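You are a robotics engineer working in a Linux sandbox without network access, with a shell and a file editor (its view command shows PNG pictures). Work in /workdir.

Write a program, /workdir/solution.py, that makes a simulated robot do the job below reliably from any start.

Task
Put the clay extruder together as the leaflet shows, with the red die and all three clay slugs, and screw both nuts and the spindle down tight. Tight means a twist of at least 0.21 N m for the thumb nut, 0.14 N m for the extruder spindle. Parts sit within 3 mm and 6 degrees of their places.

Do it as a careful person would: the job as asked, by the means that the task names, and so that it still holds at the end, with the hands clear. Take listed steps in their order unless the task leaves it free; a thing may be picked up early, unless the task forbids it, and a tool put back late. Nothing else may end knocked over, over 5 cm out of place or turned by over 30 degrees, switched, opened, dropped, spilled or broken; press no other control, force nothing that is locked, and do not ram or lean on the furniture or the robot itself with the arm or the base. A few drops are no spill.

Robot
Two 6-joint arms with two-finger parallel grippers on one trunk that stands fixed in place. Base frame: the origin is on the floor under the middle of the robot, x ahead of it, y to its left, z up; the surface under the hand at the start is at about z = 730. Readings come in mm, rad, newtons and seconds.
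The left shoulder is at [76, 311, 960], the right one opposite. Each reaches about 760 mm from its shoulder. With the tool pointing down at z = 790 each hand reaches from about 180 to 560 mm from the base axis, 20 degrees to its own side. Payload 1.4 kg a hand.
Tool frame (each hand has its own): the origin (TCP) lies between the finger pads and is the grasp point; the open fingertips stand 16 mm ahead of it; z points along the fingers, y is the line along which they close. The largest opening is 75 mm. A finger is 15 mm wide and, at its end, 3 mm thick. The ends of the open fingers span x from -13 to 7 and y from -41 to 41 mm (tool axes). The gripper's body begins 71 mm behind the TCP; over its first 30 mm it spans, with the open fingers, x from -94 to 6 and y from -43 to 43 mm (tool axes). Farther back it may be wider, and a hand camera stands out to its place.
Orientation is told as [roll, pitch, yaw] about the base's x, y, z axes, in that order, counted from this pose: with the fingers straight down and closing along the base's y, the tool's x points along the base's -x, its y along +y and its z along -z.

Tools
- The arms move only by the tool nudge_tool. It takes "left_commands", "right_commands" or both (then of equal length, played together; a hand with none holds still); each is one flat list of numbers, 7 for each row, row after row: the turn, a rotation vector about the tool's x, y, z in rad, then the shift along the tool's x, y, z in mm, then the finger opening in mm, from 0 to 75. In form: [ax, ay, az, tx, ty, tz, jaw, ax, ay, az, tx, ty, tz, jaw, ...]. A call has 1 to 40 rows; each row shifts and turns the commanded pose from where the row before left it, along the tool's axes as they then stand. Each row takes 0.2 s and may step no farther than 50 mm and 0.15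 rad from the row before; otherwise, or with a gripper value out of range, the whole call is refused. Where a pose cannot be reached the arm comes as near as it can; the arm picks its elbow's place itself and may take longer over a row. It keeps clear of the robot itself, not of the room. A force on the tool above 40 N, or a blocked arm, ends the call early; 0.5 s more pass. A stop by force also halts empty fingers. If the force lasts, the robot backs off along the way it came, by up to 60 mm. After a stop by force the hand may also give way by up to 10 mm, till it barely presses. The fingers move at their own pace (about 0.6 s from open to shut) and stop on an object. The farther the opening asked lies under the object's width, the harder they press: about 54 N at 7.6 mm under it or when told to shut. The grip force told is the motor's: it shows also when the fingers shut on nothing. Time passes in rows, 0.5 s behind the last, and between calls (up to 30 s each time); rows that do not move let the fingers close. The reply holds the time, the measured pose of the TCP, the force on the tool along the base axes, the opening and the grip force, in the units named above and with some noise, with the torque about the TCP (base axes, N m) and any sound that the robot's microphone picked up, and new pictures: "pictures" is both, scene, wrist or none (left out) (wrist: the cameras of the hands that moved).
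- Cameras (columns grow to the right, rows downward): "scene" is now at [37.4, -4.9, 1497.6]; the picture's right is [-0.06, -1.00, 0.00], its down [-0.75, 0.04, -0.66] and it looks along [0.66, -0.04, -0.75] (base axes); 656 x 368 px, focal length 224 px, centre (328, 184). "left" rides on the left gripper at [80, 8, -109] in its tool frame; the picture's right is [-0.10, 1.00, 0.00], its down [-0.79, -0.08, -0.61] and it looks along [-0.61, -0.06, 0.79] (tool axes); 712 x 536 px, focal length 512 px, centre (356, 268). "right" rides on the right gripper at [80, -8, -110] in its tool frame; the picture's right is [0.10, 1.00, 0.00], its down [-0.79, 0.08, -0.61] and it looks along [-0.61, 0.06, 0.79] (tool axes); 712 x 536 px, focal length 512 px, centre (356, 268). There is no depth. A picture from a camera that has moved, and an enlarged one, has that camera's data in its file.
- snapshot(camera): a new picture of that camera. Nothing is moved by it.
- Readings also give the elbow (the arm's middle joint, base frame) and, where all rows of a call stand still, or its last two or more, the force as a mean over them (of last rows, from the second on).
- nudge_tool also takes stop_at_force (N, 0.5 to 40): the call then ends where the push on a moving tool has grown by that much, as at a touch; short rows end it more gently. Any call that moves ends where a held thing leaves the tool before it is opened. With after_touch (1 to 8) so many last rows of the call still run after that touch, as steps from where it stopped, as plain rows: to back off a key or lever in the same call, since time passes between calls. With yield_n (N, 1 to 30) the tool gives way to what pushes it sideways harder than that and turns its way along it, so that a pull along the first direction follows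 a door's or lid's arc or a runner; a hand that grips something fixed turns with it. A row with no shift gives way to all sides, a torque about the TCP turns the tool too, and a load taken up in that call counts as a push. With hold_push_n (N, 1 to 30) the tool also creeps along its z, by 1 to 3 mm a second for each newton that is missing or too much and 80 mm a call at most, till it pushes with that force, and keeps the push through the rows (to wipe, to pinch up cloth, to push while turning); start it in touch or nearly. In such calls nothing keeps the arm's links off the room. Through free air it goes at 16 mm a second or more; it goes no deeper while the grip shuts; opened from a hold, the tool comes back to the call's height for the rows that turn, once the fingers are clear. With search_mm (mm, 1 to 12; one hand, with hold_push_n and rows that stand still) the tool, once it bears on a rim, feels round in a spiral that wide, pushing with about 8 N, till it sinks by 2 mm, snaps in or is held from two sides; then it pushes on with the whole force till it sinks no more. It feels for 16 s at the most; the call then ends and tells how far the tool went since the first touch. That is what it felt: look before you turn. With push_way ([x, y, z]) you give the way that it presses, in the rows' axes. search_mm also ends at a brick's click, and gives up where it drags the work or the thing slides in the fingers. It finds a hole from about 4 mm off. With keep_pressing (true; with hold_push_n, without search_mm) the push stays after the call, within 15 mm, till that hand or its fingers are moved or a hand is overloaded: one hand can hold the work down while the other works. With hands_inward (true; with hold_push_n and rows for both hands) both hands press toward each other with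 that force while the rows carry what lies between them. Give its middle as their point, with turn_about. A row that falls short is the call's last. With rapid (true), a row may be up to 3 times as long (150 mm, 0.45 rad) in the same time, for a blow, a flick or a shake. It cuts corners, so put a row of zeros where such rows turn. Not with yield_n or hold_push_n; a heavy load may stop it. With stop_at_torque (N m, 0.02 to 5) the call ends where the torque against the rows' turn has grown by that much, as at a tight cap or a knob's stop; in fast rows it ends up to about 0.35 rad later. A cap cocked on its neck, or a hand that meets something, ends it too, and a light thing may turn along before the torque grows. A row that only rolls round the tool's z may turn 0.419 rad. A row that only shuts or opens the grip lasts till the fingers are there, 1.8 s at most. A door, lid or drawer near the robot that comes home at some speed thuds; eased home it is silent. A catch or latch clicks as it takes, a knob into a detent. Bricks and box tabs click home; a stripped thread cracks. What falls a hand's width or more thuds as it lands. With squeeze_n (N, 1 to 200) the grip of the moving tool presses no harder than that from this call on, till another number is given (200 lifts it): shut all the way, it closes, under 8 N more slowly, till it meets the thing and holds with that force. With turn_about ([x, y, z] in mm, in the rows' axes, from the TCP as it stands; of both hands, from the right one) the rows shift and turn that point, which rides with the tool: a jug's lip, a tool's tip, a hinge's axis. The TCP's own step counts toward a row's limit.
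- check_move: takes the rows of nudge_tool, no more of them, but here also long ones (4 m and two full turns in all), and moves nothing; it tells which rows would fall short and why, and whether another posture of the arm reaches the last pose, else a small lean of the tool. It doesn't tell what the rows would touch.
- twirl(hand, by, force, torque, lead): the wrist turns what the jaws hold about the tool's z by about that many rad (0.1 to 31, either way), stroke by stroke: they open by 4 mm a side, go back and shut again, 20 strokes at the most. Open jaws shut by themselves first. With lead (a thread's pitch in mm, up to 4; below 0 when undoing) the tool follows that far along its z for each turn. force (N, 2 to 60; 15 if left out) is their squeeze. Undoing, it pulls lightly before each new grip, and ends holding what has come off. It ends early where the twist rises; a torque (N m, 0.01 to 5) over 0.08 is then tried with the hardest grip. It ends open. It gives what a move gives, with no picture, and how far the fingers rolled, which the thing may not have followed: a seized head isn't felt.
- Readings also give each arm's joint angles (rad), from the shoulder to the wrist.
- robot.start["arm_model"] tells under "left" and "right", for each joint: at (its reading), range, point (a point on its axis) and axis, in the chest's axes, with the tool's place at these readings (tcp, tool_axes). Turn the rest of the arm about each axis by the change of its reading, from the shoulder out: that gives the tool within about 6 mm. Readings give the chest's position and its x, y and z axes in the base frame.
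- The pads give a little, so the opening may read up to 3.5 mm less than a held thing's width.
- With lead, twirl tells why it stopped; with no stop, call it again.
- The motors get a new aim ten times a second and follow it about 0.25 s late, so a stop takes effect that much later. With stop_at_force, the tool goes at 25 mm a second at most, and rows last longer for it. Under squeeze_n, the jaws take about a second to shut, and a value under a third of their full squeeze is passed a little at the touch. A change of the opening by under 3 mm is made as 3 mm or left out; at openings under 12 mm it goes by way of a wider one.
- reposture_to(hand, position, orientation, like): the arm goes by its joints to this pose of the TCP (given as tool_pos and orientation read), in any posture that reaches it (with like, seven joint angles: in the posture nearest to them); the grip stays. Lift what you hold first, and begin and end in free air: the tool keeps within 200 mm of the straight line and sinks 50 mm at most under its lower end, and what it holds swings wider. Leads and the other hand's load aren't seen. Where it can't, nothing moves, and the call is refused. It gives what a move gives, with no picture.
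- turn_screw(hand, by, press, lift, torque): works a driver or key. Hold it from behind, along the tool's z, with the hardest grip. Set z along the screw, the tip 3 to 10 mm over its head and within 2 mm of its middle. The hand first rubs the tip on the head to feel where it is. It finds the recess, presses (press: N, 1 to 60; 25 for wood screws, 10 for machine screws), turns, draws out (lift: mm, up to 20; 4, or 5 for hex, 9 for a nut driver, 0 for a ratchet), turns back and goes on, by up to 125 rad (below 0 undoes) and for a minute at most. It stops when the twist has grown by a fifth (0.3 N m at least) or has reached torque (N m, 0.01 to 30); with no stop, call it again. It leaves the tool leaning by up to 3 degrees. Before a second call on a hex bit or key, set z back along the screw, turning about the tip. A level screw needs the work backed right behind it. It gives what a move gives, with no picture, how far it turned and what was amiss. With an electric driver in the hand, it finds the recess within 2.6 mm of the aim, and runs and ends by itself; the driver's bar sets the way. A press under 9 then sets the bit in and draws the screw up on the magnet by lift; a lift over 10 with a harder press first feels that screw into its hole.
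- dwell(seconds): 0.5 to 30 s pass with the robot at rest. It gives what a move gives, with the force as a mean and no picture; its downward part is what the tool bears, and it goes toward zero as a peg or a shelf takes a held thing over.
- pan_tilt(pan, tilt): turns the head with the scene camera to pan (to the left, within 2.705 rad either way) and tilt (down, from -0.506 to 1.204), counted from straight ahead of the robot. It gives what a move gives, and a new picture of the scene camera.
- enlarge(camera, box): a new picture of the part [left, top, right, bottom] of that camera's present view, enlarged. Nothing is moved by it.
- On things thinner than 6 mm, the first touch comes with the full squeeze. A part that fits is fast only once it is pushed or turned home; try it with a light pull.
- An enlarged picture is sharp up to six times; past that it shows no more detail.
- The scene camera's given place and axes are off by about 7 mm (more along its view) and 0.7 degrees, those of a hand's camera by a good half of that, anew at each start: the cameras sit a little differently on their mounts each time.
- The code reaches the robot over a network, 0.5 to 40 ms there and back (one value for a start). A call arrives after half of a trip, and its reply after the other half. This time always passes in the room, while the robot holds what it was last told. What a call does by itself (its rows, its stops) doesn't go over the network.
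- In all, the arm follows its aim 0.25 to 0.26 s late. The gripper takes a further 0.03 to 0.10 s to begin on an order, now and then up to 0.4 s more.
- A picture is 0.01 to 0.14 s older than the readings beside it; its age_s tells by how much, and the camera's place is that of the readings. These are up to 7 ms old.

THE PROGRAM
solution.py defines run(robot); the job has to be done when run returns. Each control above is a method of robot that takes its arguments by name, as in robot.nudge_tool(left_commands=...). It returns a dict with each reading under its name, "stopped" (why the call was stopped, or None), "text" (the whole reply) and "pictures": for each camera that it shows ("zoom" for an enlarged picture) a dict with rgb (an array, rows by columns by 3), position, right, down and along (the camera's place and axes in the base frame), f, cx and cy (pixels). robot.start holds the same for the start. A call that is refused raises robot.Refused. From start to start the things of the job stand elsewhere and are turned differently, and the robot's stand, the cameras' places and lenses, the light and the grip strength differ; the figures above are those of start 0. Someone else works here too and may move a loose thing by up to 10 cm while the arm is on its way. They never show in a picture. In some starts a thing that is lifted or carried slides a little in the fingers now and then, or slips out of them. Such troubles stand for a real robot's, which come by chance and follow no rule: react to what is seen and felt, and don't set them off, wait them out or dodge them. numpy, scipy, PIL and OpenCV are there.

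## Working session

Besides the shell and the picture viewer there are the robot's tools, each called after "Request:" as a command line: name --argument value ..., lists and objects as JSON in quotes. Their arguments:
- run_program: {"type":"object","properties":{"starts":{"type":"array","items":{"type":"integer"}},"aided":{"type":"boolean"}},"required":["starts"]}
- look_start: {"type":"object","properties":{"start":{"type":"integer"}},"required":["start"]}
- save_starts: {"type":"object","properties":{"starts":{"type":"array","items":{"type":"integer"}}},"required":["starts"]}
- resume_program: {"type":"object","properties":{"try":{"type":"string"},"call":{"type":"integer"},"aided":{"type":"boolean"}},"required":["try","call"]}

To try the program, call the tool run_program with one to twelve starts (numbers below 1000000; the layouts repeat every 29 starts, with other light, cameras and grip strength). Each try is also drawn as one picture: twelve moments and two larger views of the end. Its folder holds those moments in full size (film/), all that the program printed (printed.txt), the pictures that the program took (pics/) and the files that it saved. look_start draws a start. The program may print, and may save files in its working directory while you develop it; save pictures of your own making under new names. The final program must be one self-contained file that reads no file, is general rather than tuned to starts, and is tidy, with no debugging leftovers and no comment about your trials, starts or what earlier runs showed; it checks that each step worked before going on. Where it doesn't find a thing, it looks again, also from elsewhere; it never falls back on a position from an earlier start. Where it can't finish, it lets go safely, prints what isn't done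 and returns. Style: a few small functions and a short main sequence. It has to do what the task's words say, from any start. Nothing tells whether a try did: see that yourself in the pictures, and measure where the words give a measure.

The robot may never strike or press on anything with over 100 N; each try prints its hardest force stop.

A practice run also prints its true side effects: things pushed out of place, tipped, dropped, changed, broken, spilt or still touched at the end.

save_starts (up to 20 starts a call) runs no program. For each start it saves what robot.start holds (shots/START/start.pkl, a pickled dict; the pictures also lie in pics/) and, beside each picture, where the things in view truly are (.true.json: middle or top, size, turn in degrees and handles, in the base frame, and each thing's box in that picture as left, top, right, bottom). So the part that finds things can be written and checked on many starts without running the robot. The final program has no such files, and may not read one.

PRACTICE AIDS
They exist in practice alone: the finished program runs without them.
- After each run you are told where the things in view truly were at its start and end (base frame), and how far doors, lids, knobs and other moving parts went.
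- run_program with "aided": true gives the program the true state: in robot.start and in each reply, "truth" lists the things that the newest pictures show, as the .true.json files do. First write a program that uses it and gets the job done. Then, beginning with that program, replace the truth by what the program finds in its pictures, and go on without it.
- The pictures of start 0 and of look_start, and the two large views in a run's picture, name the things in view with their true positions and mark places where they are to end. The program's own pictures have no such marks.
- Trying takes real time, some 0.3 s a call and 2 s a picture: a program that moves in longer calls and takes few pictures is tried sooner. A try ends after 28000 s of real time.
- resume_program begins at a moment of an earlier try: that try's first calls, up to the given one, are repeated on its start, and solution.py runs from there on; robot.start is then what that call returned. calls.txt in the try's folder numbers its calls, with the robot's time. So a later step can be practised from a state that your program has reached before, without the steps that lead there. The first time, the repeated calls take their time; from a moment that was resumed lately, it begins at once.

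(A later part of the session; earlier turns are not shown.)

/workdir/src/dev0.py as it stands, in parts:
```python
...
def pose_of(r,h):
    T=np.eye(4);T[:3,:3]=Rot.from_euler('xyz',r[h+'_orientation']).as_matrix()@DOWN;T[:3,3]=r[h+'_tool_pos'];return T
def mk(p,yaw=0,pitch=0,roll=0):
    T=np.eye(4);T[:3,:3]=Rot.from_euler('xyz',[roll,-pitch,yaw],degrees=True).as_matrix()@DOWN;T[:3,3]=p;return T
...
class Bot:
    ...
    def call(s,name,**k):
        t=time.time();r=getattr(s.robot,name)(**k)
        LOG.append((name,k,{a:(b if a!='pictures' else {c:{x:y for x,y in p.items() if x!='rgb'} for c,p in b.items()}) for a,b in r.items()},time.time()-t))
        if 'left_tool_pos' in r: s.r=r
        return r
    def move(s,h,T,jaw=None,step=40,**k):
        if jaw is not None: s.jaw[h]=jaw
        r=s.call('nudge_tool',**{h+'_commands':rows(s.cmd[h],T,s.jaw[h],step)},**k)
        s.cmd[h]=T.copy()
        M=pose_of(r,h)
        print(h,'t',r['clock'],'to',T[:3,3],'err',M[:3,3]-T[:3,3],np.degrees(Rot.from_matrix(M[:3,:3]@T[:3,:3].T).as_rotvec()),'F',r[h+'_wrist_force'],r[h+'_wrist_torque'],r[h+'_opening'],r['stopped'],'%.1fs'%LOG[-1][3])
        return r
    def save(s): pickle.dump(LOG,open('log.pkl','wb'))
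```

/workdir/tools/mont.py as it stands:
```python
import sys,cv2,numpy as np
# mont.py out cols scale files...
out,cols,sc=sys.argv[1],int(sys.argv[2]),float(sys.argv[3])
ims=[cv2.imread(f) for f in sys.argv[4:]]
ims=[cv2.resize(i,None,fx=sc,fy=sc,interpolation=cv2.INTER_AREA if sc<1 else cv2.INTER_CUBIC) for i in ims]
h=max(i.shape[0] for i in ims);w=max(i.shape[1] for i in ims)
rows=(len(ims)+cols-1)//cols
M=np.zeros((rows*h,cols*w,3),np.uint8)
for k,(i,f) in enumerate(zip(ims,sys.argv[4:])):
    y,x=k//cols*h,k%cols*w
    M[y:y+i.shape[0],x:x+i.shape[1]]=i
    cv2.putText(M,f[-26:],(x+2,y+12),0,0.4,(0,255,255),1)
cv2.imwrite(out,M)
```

View /tmp/m.png

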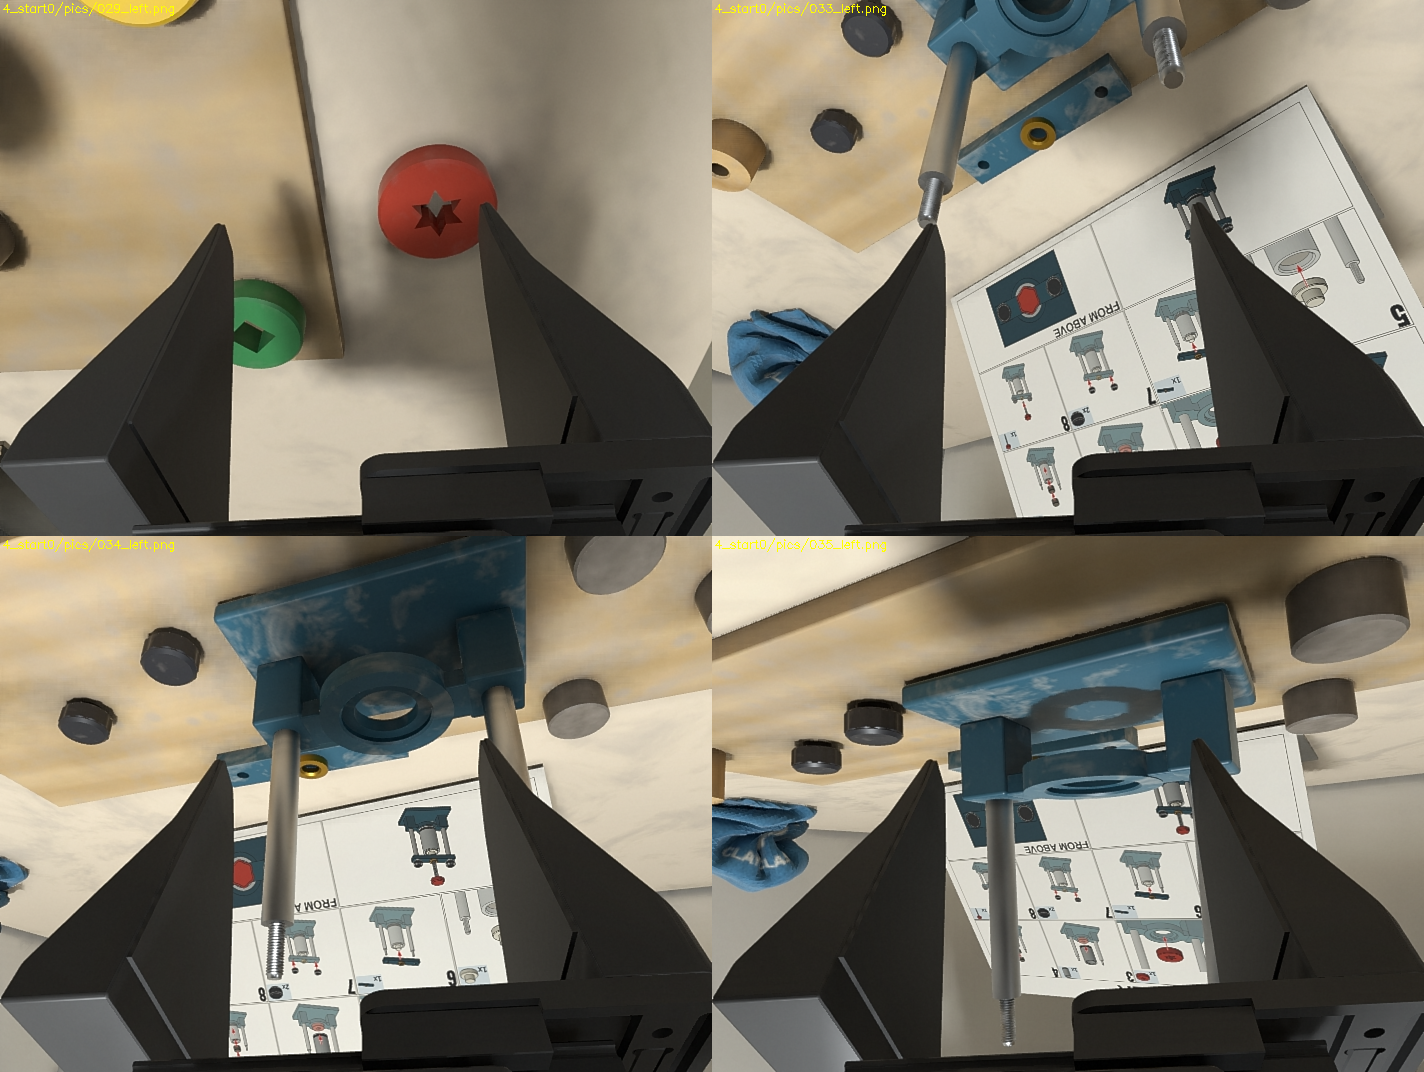

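View /tmp/m2.png

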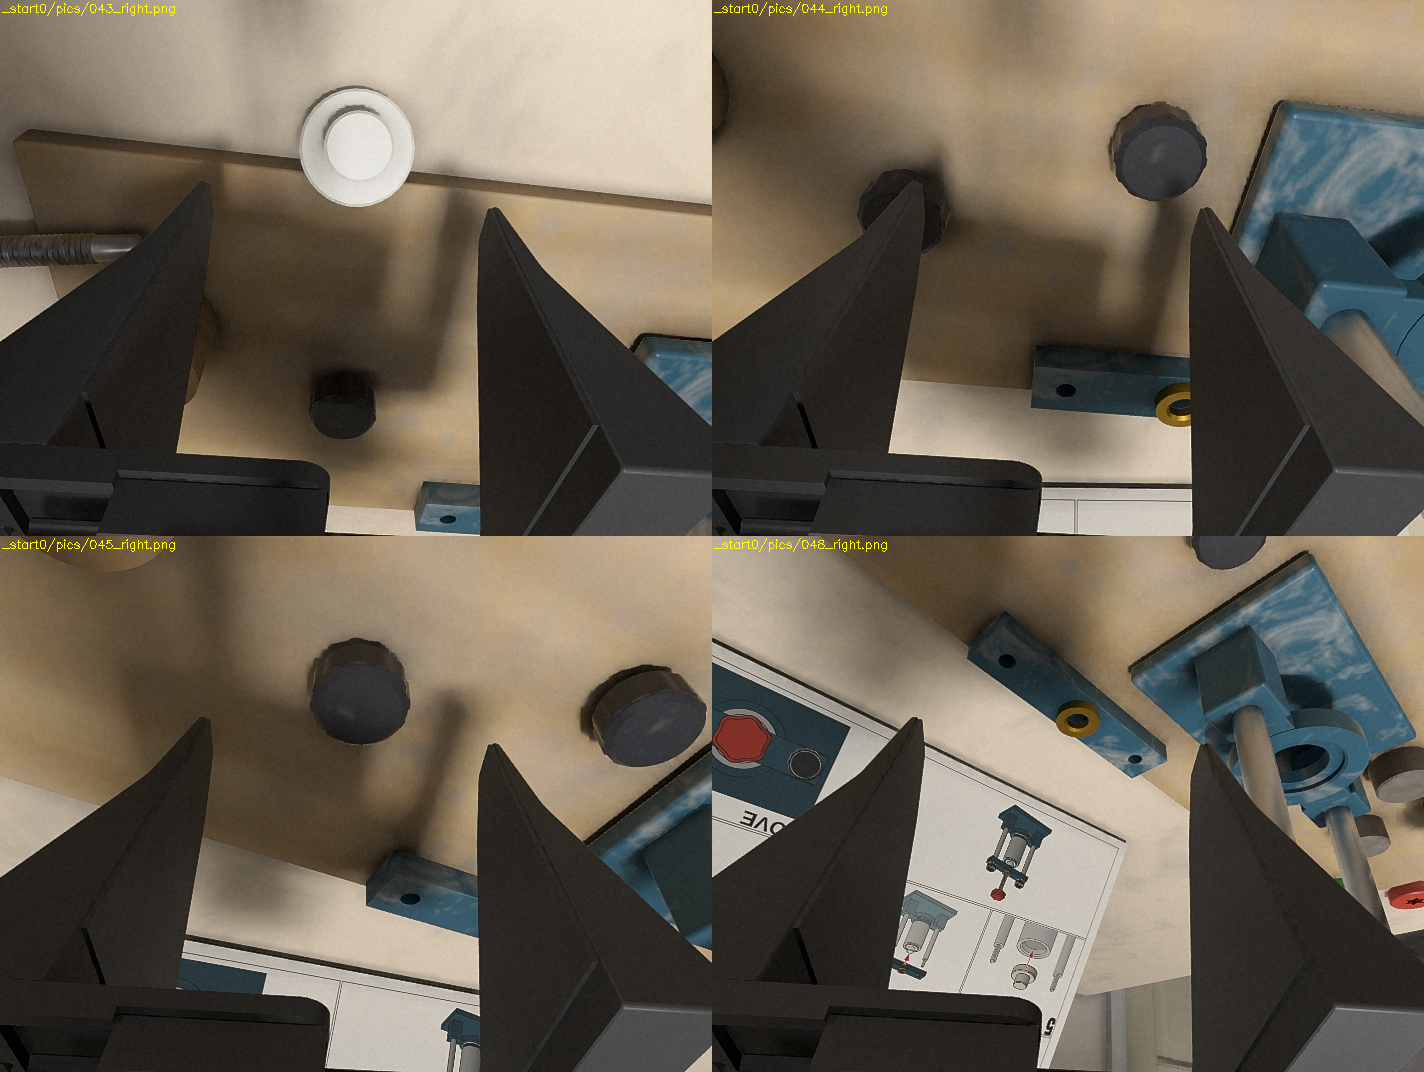

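```bash
cd /workdir; cat > src/kin0.py <<'E'
import numpy as np
from scipy.spatial.transform import Rotation as Rot
LO=np.array([-2.583,-1.536,0.035,-1.536,0.035,-2.059]);HI=np.array([3.019,2.059,3.054,1.536,3.107,2.059])
SIDE={'left':1,'right':-1}
def Rx(a):c,s=np.cos(a),np.sin(a);return np.array([[1,0,0],[0,c,-s],[0,s,c]])
def Ry(a):c,s=np.cos(a),np.sin(a);return np.array([[c,0,s],[0,1,0],[-s,0,c]])
def Rz(a):c,s=np.cos(a),np.sin(a);return np.array([[c,-s,0],[s,c,0],[0,0,1]])
DOWN=np.diag([-1.,1,-1])
def canon(h,q):
    q=np.delete(np.array(q,float),2)
    if h=='left': q[0]*=-1;q[4]=np.pi-q[4];q[5]*=-1
    return q
def fk(h,q,full=False):
    p=np.array([60.,300*SIDE[h],960]);P=[p];R=Rz(q[0]);A=[R[:,2]];Rs=[R]
    p=p+R@[20,0,0];P.append(p);A.append(R[:,1]);R=R@Ry(q[1]);Rs.append(R)
    p=p+R@[0,0,264];P.append(p);A.append(R[:,1]);R=R@Ry(q[2]-np.pi/2);Rs.append(R)
    p=p+R@[245,0,60];P.append(p);A.append(R[:,1]);R=R@Ry(q[3]-np.pi/2);Rs.append(R)
    p=p+R@[0,0,-74];P.append(p);A.append(-R[:,0]);R=R@Rx(np.pi/2-q[4]);Rs.append(R)
    P.append(p);A.append(-R[:,2]);R=R@Rz(-q[5]);Rs.append(R)
    T=np.eye(4);T[:3,:3]=R@DOWN;T[:3,3]=p+R@[-44,0,-166.3]
    return (T,np.array(P),np.array(A),Rs) if full else T
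def ik(h,T):
    W=T[:3,3]-T[:3,:3]@[44,0,166.3]-[60,300*SIDE[h],960]
    q0=np.arctan2(W[1],W[0])
    M=Rz(-q0)@T[:3,:3]@DOWN
    phi=np.arctan2(M[0,2],M[2,2]);b=np.arcsin(np.clip(-M[1,2],-1,1));c=np.arctan2(M[1,0],M[1,1])
    r=np.hypot(W[0],W[1])-20+74*np.sin(phi);z=W[2]+74*np.cos(phi)
    L=np.hypot(245,60);d=np.hypot(r,z)
    if d>264+L: return None
    q1=np.arctan2(r,z)-np.arccos((264**2+d*d-L*L)/(2*264*d))
    q2=np.arccos((d*d-264**2-L*L)/(2*264*L))+np.arctan2(60,245)
    return np.array([q0,q1,q2,phi+np.pi-q1-q2,np.pi/2-b,-c])
def margin(h,T):
    q=ik(h,T)
    return -9 if q is None else min((q-LO).min(),(HI-q).min(),q[2]-0.24)
E
cat > /tmp/t.py <<'E'
import sys;sys.path.insert(0,'src')
from kin0 import *;from dev0 import *
L=pickle.load(open('runs/004_start0/log.pkl','rb'))
for n,k,r,t in L[22:]:
    if n!='nudge_tool':continue
    h='left' if 'left_commands' in k else 'right'
    q=canon(h,r[h+'_joint angles']);T=pose_of(r,h)
    F=fk(h,q);print(h,F[:3,3]-T[:3,3],np.abs(F[:3,:3]-T[:3,:3]).max().round(3),ik(h,T)-q, [l for l in r['text'].split('\n') if 'allow' in l],q[5])
E
python3 /tmp/t.py | head -14
cat src/dev0.py src/kin0.py > solution.py; cat >> solution.py <<'E'
def run(robot):
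    b=Bot(robot)
    b.call('pan_tilt',pan=0,tilt=1.0)
    def shot(T,jaw=75):
        print(margin('right',T))
        r=b.move('right',T,jaw=jaw,pictures='none')
        c=b.call('enlarge',camera='scene',box=[270,140,460,247])
    v=np.array([37.,0,1498])-[300,0,1020];v/=np.linalg.norm(v)
    z=np.array([0,1.,0])
    for y,jaw in ((-v,75),(np.cross(z,-v),75),(np.cross(z,-v),30),(v,75)):
        T=np.eye(4);T[:3,:3]=np.c_[np.cross(y,z),y,z];T[:3,3]=[300,50,1020]
        if margin('right',T)>0:
            b.move('right',mk([300,50,1020],90,90),pictures='none')
            shot(T,jaw)
        else: print('no',ik('right',T))
    b.move('right',mk([300,50,1020],90,90),pictures='none')
    b.move('right',mk([300,-250,900],0,0),jaw=75,pictures='none')
    b.move('left',mk([300,150,1000],-90,52),pictures='wrist')
    b.call('enlarge',camera='left',box=[200,100,500,326])
    b.move('right',mk([300,-250,900],90,0),jaw=75,pictures='none')
    b.call('enlarge',camera='left',box=[200,100,500,326])
    b.move('right',mk([300,-250,900],-90,0),jaw=75,pictures='none')
    b.call('enlarge',camera='left',box=[200,100,500,326])
    b.save()
E
```

```text
left [-0.01 -0.17 -0.74] 0.001 [ 0. -0. -0.  0.  0.  0.] ["left joints allow a turn about the tool's z of: [2.094, -2.094]"] 0.003
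left [-0.14  0.09  0.34] 0.001 [-0.  0. -0.  0.  0.  0.] ["left joints allow a turn about the tool's z of: [2.094, -2.094]"] 0.003
left [-0.04 -0.08  0.11] 0.001 [-0.  0.  0. -0. -0. -0.] ["left joints allow a turn about the tool's z of: [1.745, -2.269]"] 0.237
left [ 0.36 -0.08  0.42] 0.002 [-0.  0. -0.  0. -0. -0.] ["left joints allow a turn about the tool's z of: [2.443, -1.745]"] -0.269
left [ 0.02 -0.42 -0.29] 0.001 [ 0. -0.  0.  0.  0.  0.] ["left joints allow a turn about the tool's z of: [2.094, -2.094]"] 0.04
left [-0.21 -0.03  0.42] 0.001 [ 0. -0.  0. -0.  0.  0.] ["left joints allow a turn about the tool's z of: [2.094, -2.094]"] 0.031
left [ 0.2   0.3  -0.12] 0.001 [-0.  0. -0.  0.  0.  0.] ["left joints allow a turn about the tool's z of: [2.618, -1.571]"] -0.44
left [ 0.15 -0.08  0.07] 0.001 [-0. -0.  0.  0. -0. -0.] ["left joints allow a turn about the tool's z of: [2.269, -1.92]"] -0.232
left [ 0.37  0.05 -0.09] 0.001 [-0. -0.  0.  0.  0.  0.] ["left joints allow a turn about the tool's z of: [1.047, -3.142]"] 0.981
left [ 0.09  0.32 -0.08] 0.0 [-0. -0.  0. -0. -0. -0.] ["left joints allow a turn about the tool's z of: [0.873, -3.316]"] 1.171
left [ 0.36 -0.14 -0.11] 0.001 [ 0. -0.  0.  0. -0.  0.] ["left joints allow a turn about the tool's z of: [1.396, -2.793]"] 0.607
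right [ 0.05 -0.01  0.16] 0.001 [ 0. -0.  0. -0.  0.  0.] ["right joints allow a turn about the tool's z of: [1.92, -2.269]"] 0.148
right [-0.47 -0.06 -0.01] 0.002 [ 0.  0. -0.  0. -0. -0.] ["right joints allow a turn about the tool's z of: [1.92, -2.094]"] 0.084
right [-0.4  -0.11 -0.06] 0.001 [-0.  0. -0.  0. -0. -0.] ["right joints allow a turn about the tool's z of: [1.571, -2.618]"] 0.431
```

Request:
run_program --starts '[0]'

```text
start 0: the program ran to its end; ended at 29 s after 18 calls; force stops 0; side effects: none; picture: runs/005_start0/film.png
truly, at the start (base frame, mm): extruder stand middle [470.0, 65.0, 834.0], turned -90.0 degrees; extruder die middle [495.0, 441.0, 737.0], turned -55.0 degrees; extruder barrel middle [414.0, 272.0, 784.0], turned -76.0 degrees; clay slug middle [437.0, 181.0, 753.0], turned 84.0 degrees; clay slug middle [559.0, 174.0, 753.0], turned -71.0 degrees; clay slug middle [487.0, 249.0, 753.0], turned -36.0 degrees; extruder piston middle [346.0, -147.0, 748.0], turned -51.0 degrees; extruder yoke middle [561.0, -13.0, 752.0], turned 90.0 degrees; thumb nut middle [439.0, -51.0, 751.0], turned -133.0 degrees; thumb nut middle [473.0, -139.0, 751.0], turned -46.0 degrees; extruder spindle middle [402.0, -273.0, 750.0], turned 97.0 degrees; extruder die middle [394.0, 358.0, 749.0], turned -90.0 degrees; extruder board middle [470.0, 65.0, 753.0], turned -90.0 degrees; extruder die middle [546.0, 358.0, 749.0], turned -90.0 degrees
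truly, at the end (base frame, mm): extruder stand middle [470.0, 65.0, 834.0], turned -90.0 degrees; extruder barrel middle [414.0, 272.0, 784.0], turned -76.0 degrees; clay slug middle [437.0, 181.0, 753.0], turned 84.0 degrees; clay slug middle [559.0, 174.0, 753.0], turned -71.0 degrees; clay slug middle [487.0, 249.0, 753.0], turned -36.0 degrees; extruder piston middle [346.0, -147.0, 748.0], turned -51.0 degrees; extruder yoke middle [561.0, -13.0, 752.0], turned 90.0 degrees; thumb nut middle [439.0, -51.0, 751.0], turned -133.0 degrees; thumb nut middle [473.0, -139.0, 751.0], turned -46.0 degrees; extruder spindle middle [402.0, -273.0, 750.0], turned 97.0 degrees; extruder board middle [470.0, 65.0, 753.0], turned -90.0 degrees; extruder die middle [394.0, 358.0, 749.0], turned -90.0 degrees
no [ 0.74  0.21  2.66 -1.3   0.74 -2.07]
right t 4.7 to [ 300.   50. 1020.] err [ 0.  -0.3 -0.2] [-0.16  0.01  0.01] F [0.3, 0.1, 1.2] [-0.01, -0.01, -0.03] 75.0 None 3.8s
0.5325006668180388
right t 6.0 to [ 300.   50. 1020.] err [0.  0.2 0.3] [-0.19  0.3   0.14] F [0.8, -0.1, -0.8] [-0.04, -0.03, 0.02] 75.0 None 1.4s
right t 7.3 to [ 300.   50. 1020.] err [ 0.6 -0.1 -1.2] [-0.06 -0.08 -0.1 ] F [-0.2, 0.3, 0.4] [-0.04, -0.02, -0.05] 75.0 None 1.6s
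0.5325006668180388
right t 8.6 to [ 300.   50. 1020.] err [-0.1  0.3 -0.3] [-0.35  0.53  0.15] F [1.3, 1.4, 0.0] [0.02, 0.01, 0.01] 29.5 None 1.8s
right t 10.0 to [ 300.   50. 1020.] err [ 0.4  0.4 -0.5] [ 0.01  0.   -0.22] F [-1.5, 0.2, 0.2] [-0.01, -0.03, -0.03] 29.5 None 1.3s
0.5230515186830849
right t 12.1 to [ 300.   50. 1020.] err [0.1 1.  0.3] [-0.19 -0.17 -0.11] F [-1.3, 0.3, -1.0] [0.04, -0.01, -0.02] 75.0 None 1.7s
right t 14.2 to [ 300.   50. 1020.] err [-0.1  0.1  0.2] [-0.08  0.26  0.3 ] F [-0.2, 0.5, -1.7] [-0.02, 0.0, -0.02] 75.0 None 2.6s
right t 17.7 to [ 300. -250.  900.] err [0.2 0.  0.9] [ 0.17 -0.23  0.29] F [-0.7, 0.5, 0.7] [0.01, 0.02, 0.03] 75.0 None 4.4s
left t 20.9 to [ 300.  150. 1000.] err [-0.9  0.3 -1.6] [ 0.09  0.07 -0.1 ] F [0.9, -0.7, 0.3] [0.01, 0.02, 0.02] 75.0 None 3.5s
right t 23.8 to [ 300. -250.  900.] err [ 0.7 -0.6 -0.2] [-0.11  0.29 -0.22] F [1.5, 0.9, 0.7] [-0.01, -0.02, 0.02] 75.0 None 3.0s
right t 28.9 to [ 300. -250.  900.] err [ 0.3  0.2 -0.3] [-0.12  0.23  0.22] F [-0.4, 0.4, 0.4] [0.0, 0.01, -0.01] 75.0 None 4.7s
```

```bash
cd /workdir; P=runs/005_start0/pics; ls $P/*.png | tr '\n' ' '; python3 tools/mont.py /tmp/m.png 3 0.8 $(ls $P/*zoom.png)
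```

```text
runs/005_start0/pics/000_left.png runs/005_start0/pics/000_right.png runs/005_start0/pics/000_scene.png runs/005_start0/pics/001_scene.png runs/005_start0/pics/004_zoom.png runs/005_start0/pics/008_zoom.png runs/005_start0/pics/011_zoom.png runs/005_start0/pics/015_left.png runs/005_start0/pics/017_zoom.png runs/005_start0/pics/019_zoom.png runs/005_start0/pics/022_zoom.png 
```

View /tmp/m.png

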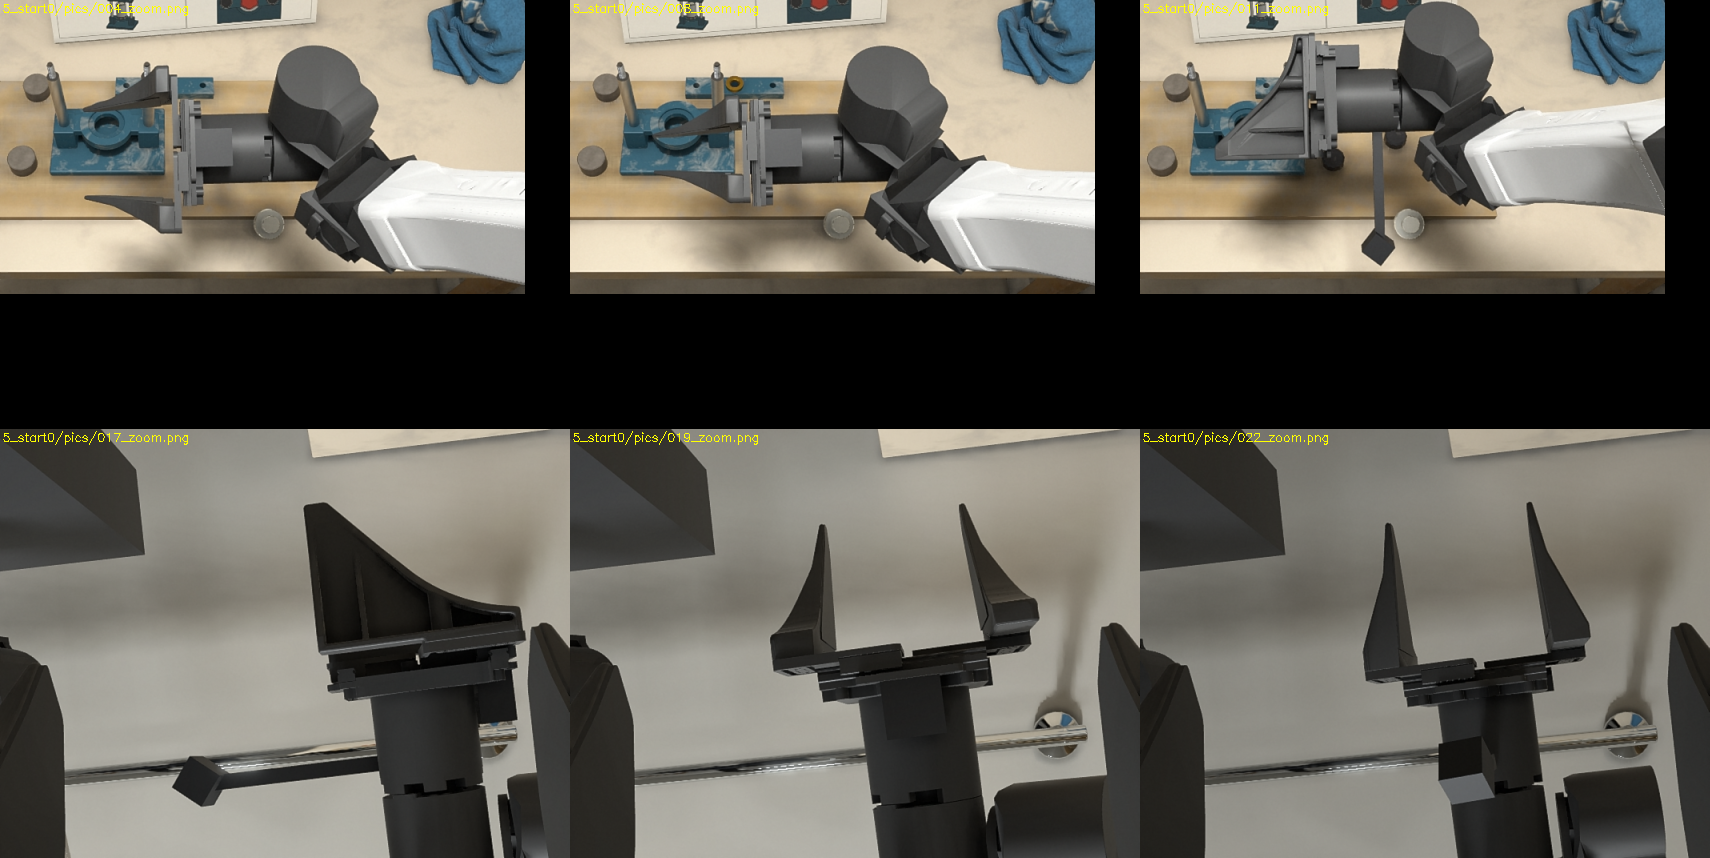

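```bash
cd /workdir; cat src/dev0.py src/kin0.py > solution.py; cat >> solution.py <<'E'
CAM={'left':([80,8,-109],[-0.61,-0.06,0.79]),'right':([80,-8,-110],[-0.61,0.06,0.79])}
def run(robot):
    b=Bot(robot)
    def look(h,tgt,dist,yaw,pitch,size,first=None):
        T=mk([0,0,0],yaw,pitch);c,a=CAM[h]
        d=np.array(a)+np.array([0.79,0,0.61])*0.2;d/=np.linalg.norm(d)
        T[:3,3]=np.array(tgt)-T[:3,:3]@(c+d*dist)
        if margin(h,T)<0.02: print('unreachable',tgt,yaw,pitch);return
        U=b.cmd[h].copy()
        if first:
            U[2,3]=max(U[2,3],first);b.move(h,U,pictures='none');U=T.copy();U[2,3]=max(U[2,3],first);b.move(h,U,pictures='none')
        r=b.move(h,T,pictures='wrist');p=r['pictures'][h]
        v=np.array(tgt)-p['position'];z=v@p['along'];u=p['cx']+p['f']*(v@p['right'])/z;w=p['cy']+p['f']*(v@p['down'])/z
        s=size*512/z/2+25
        if s<200: b.call('enlarge',camera=h,box=[max(0,u-s*1.33),max(0,w-s),min(712,u+s*1.33),min(536,w+s)])
    look('left',[495,441,737],200,0,0,50)
    look('left',[495,441,737],210,0,35,50)
    look('left',[414,272,784],270,0,-15,100,900)
    look('left',[414,272,784],250,30,40,100)
    look('left',[437,181,753],230,-30,0,50,900)
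    look('left',[470,65,830],330,-20,10,200,980)
    look('left',[470,65,795],240,-10,10,80)
    b.move('left',mk([257,467,982]))
    look('right',[470,65,830],300,10,50,200,980)
    look('right',[470,11,910],190,30,40,40,980)
    look('right',[470,65,795],280,40,0,80,980)
    look('right',[561,-13,752],270,50,10,130,980)
    look('right',[439,-51,751],200,30,42,35,900)
    look('right',[439,-51,751],200,30,-15,35)
    look('right',[346,-147,748],200,0,0,45,900)
    look('right',[346,-147,748],220,80,35,45,900)
    look('right',[402,-273,750],220,0,-20,90,900)
    look('right',[402,-273,750],220,0,35,90)
    look('right',[402,-300,750],220,90,35,60)
    look('right',[440,-235,760],220,0,0,60,900)
    b.save()
E
```

```text
(no output)
```

Request:
run_program --starts '[0]' --aided true

```text
start 0: the program ran to its end; ended at 52 s after 49 calls; force stops 0; side effects: none; picture: runs/006_start0/film.png
truly, at the start (base frame, mm): extruder stand middle [470.0, 65.0, 834.0], turned -90.0 degrees; extruder die middle [495.0, 441.0, 737.0], turned -55.0 degrees; extruder barrel middle [414.0, 272.0, 784.0], turned -76.0 degrees; clay slug middle [437.0, 181.0, 753.0], turned 84.0 degrees; clay slug middle [559.0, 174.0, 753.0], turned -71.0 degrees; clay slug middle [487.0, 249.0, 753.0], turned -36.0 degrees; extruder piston middle [346.0, -147.0, 748.0], turned -51.0 degrees; extruder yoke middle [561.0, -13.0, 752.0], turned 90.0 degrees; thumb nut middle [439.0, -51.0, 751.0], turned -133.0 degrees; thumb nut middle [473.0, -139.0, 751.0], turned -46.0 degrees; extruder spindle middle [402.0, -273.0, 750.0], turned 97.0 degrees; extruder die middle [394.0, 358.0, 749.0], turned -90.0 degrees; extruder board middle [470.0, 65.0, 753.0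], turned -90.0 degrees; extruder die middle [546.0, 358.0, 749.0], turned -90.0 degrees
truly, at the end (base frame, mm): extruder stand middle [470.0, 65.0, 834.0], turned -90.0 degrees; extruder die middle [495.0, 441.0, 737.0], turned -55.0 degrees; extruder barrel middle [397.0, 241.0, 784.0], turned -8.0 degrees; clay slug middle [437.0, 181.0, 753.0], turned 84.0 degrees; clay slug middle [559.0, 174.0, 753.0], turned -71.0 degrees; clay slug middle [487.0, 249.0, 753.0], turned -36.0 degrees; extruder piston middle [346.0, -147.0, 748.0], turned -51.0 degrees; extruder yoke middle [561.0, -13.0, 752.0], turned 90.0 degrees; thumb nut middle [439.0, -51.0, 751.0], turned -133.0 degrees; thumb nut middle [473.0, -139.0, 751.0], turned -46.0 degrees; extruder spindle middle [402.0, -273.0, 750.0], turned 95.0 degrees; extruder die middle [394.0, 358.0, 749.0], turned -90.0 degrees; extruder board middle [470.0, 65.0, 753.0], turned -90.0 degrees; extruder die middle [546.0, 358.0, 749.0], turned -90.0 degrees; leaflet middle [775.0, -40.0, 863.0], turned -84.0 degrees; blue t-shirt middle [678.0, -526.0, 762.0], its own corners (two of the hem, then the upper outer ends) [[599.0, -530.0, 731.0], [671.0, -522.0, 731.0], [727.0, -624.0, 731.0], [623.0, -449.0, 731.0]], the middle of its top edge [762.0, -548.0, 735.0], 20% lying open
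-0.06, 0.05, 0.04] 75.0 None 1.7s
unreachable [470, 65, 795] 40 0
unreachable [561, -13, 752] 50 10
right t 25.0 to [435.42 -12.64 953.2 ] err [-0.22 -0.26  1.5 ] [-0.16 -0.08 -0.35] F [0.0, 0.2, 0.2] [-0.01, 0.0, 0.0] 75.0 None 0.6s
right t 26.1 to [395.39 -80.53 900.  ] err [-1.59  1.23  0.7 ] [-0.16  0.11 -0.34] F [1.4, 0.9, -0.1] [-0.02, 0.03, 0.01] 75.0 None 1.1s
right t 27.3 to [395.39 -80.53 796.4 ] err [0.41 1.33 2.5 ] [-0.02 -0.14 -0.4 ] F [-0.4, -0.5, 0.1] [0.0, 0.02, -0.04] 75.0 None 2.1s
unreachable [439, -51, 751] 30 -15
right t 28.5 to [395.39 -80.53 900.  ] err [-0.19  1.23 -0.5 ] [-0.13  0.06 -0.17] F [0.7, 0.3, -0.9] [0.01, -0.02, -0.01] 75.0 None 1.4s
right t 30.4 to [ 337.34 -150.77  900.  ] err [ 0.16 -0.63  1.3 ] [ 0.   -0.11  0.17] F [-1.9, -1.7, -0.4] [0.03, -0.05, 0.02] 75.0 None 2.2s
right t 31.5 to [ 337.34 -150.77  816.89] err [ 0.56  0.67 -0.69] [0.   0.   0.17] F [-0.6, 0.0, 0.4] [0.0, 0.02, 0.0] 75.0 None 1.9s
right t 32.7 to [ 337.34 -150.77  900.  ] err [ 1.56 -0.83 -1.8 ] [-0.11  0.17  0.23] F [0.6, 1.1, -0.8] [-0.05, -0.02, 0.01] 75.0 None 1.2s
right t 35.4 to [ 339.73 -211.01  900.  ] err [ 0.47 -0.59  0.2 ] [-0.24 -0.1  -0.11] F [-0.6, 0.2, -0.8] [-0.01, 0.01, 0.01] 75.0 None 3.3s
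right t 36.5 to [ 339.73 -211.01  809.03] err [ 0.47 -0.19 -1.03] [-0.23 -0.05 -0.14] F [-0.2, 0.4, 1.1] [-0.01, -0.01, -0.02] 75.0 None 2.8s
right t 37.7 to [ 339.73 -211.01  900.  ] err [ 0.27 -1.09 -1.7 ] [-0.26  0.14 -0.12] F [0.2, 0.7, -0.5] [-0.01, -0.04, 0.01] 75.0 None 1.1s
right t 40.6 to [ 415.21 -277.95  900.  ] err [-4.71  4.35 -0.4 ] [ 2.57 -3.26  5.11] F [-1.3, -0.8, -0.3] [0.04, 0.04, -0.02] 75.0 None 2.8s
right t 41.5 to [ 415.21 -277.95  837.54] err [-0.91  6.75  1.66] [ 2.5  -3.21  5.01] F [-0.1, 0.1, 0.3] [0.01, 0.0, 0.01] 75.0 None 2.3s
right t 43.5 to [ 337.87 -277.95  811.03] err [-0.17  2.15 -5.03] [ 2.24 -2.81  4.64] F [1.2, 0.2, -0.4] [0.01, 0.04, 0.01] 75.0 None 2.8s
right t 46.4 to [ 406.95 -364.13  811.03] err [ 6.25 10.63 -5.23] [ 2.23 -3.14  3.32] F [-0.5, 0.4, 0.4] [0.01, -0.02, -0.05] 75.0 None 3.6s
right t 47.8 to [ 406.95 -364.13  900.  ] err [ 2.05  8.03 -6.  ] [ 2.03 -2.83  3.28] F [1.2, 0.9, -0.5] [0.02, -0.01, -0.02] 75.0 None 1.1s
right t 50.7 to [ 422.47 -239.95  900.  ] err [-6.47  6.05  1.  ] [ 2.62 -3.13  3.68] F [-1.5, -0.8, -0.9] [0.02, 0.0, -0.02] 75.0 None 2.0s
right t 51.6 to [ 422.47 -239.95  846.78] err [-4.97  8.15  1.72] [ 2.68 -3.12  3.79] F [0.4, -0.6, 0.2] [-0.05, 0.03, 0.0] 75.0 None 1.5s
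```

```bash
cd /workdir; P=runs/006_start0/pics; ls $P/*.png | xargs -n1 basename | tr '\n' ' '; python3 tools/mont.py /tmp/m.png 4 0.6 $(ls $P/*zoom.png)
```

```text
000_left.png 000_right.png 000_scene.png 001_left.png 002_zoom.png 003_left.png 004_zoom.png 005_left.png 007_zoom.png 010_left.png 011_zoom.png 015_left.png 016_zoom.png 017_left.png 018_zoom.png 023_right.png 024_zoom.png 028_right.png 029_zoom.png 032_right.png 034_zoom.png 037_right.png 038_zoom.png 042_right.png 043_zoom.png 047_right.png 048_zoom.png 049_right.png 050_zoom.png 051_right.png 053_zoom.png 056_right.png 058_zoom.png 
```

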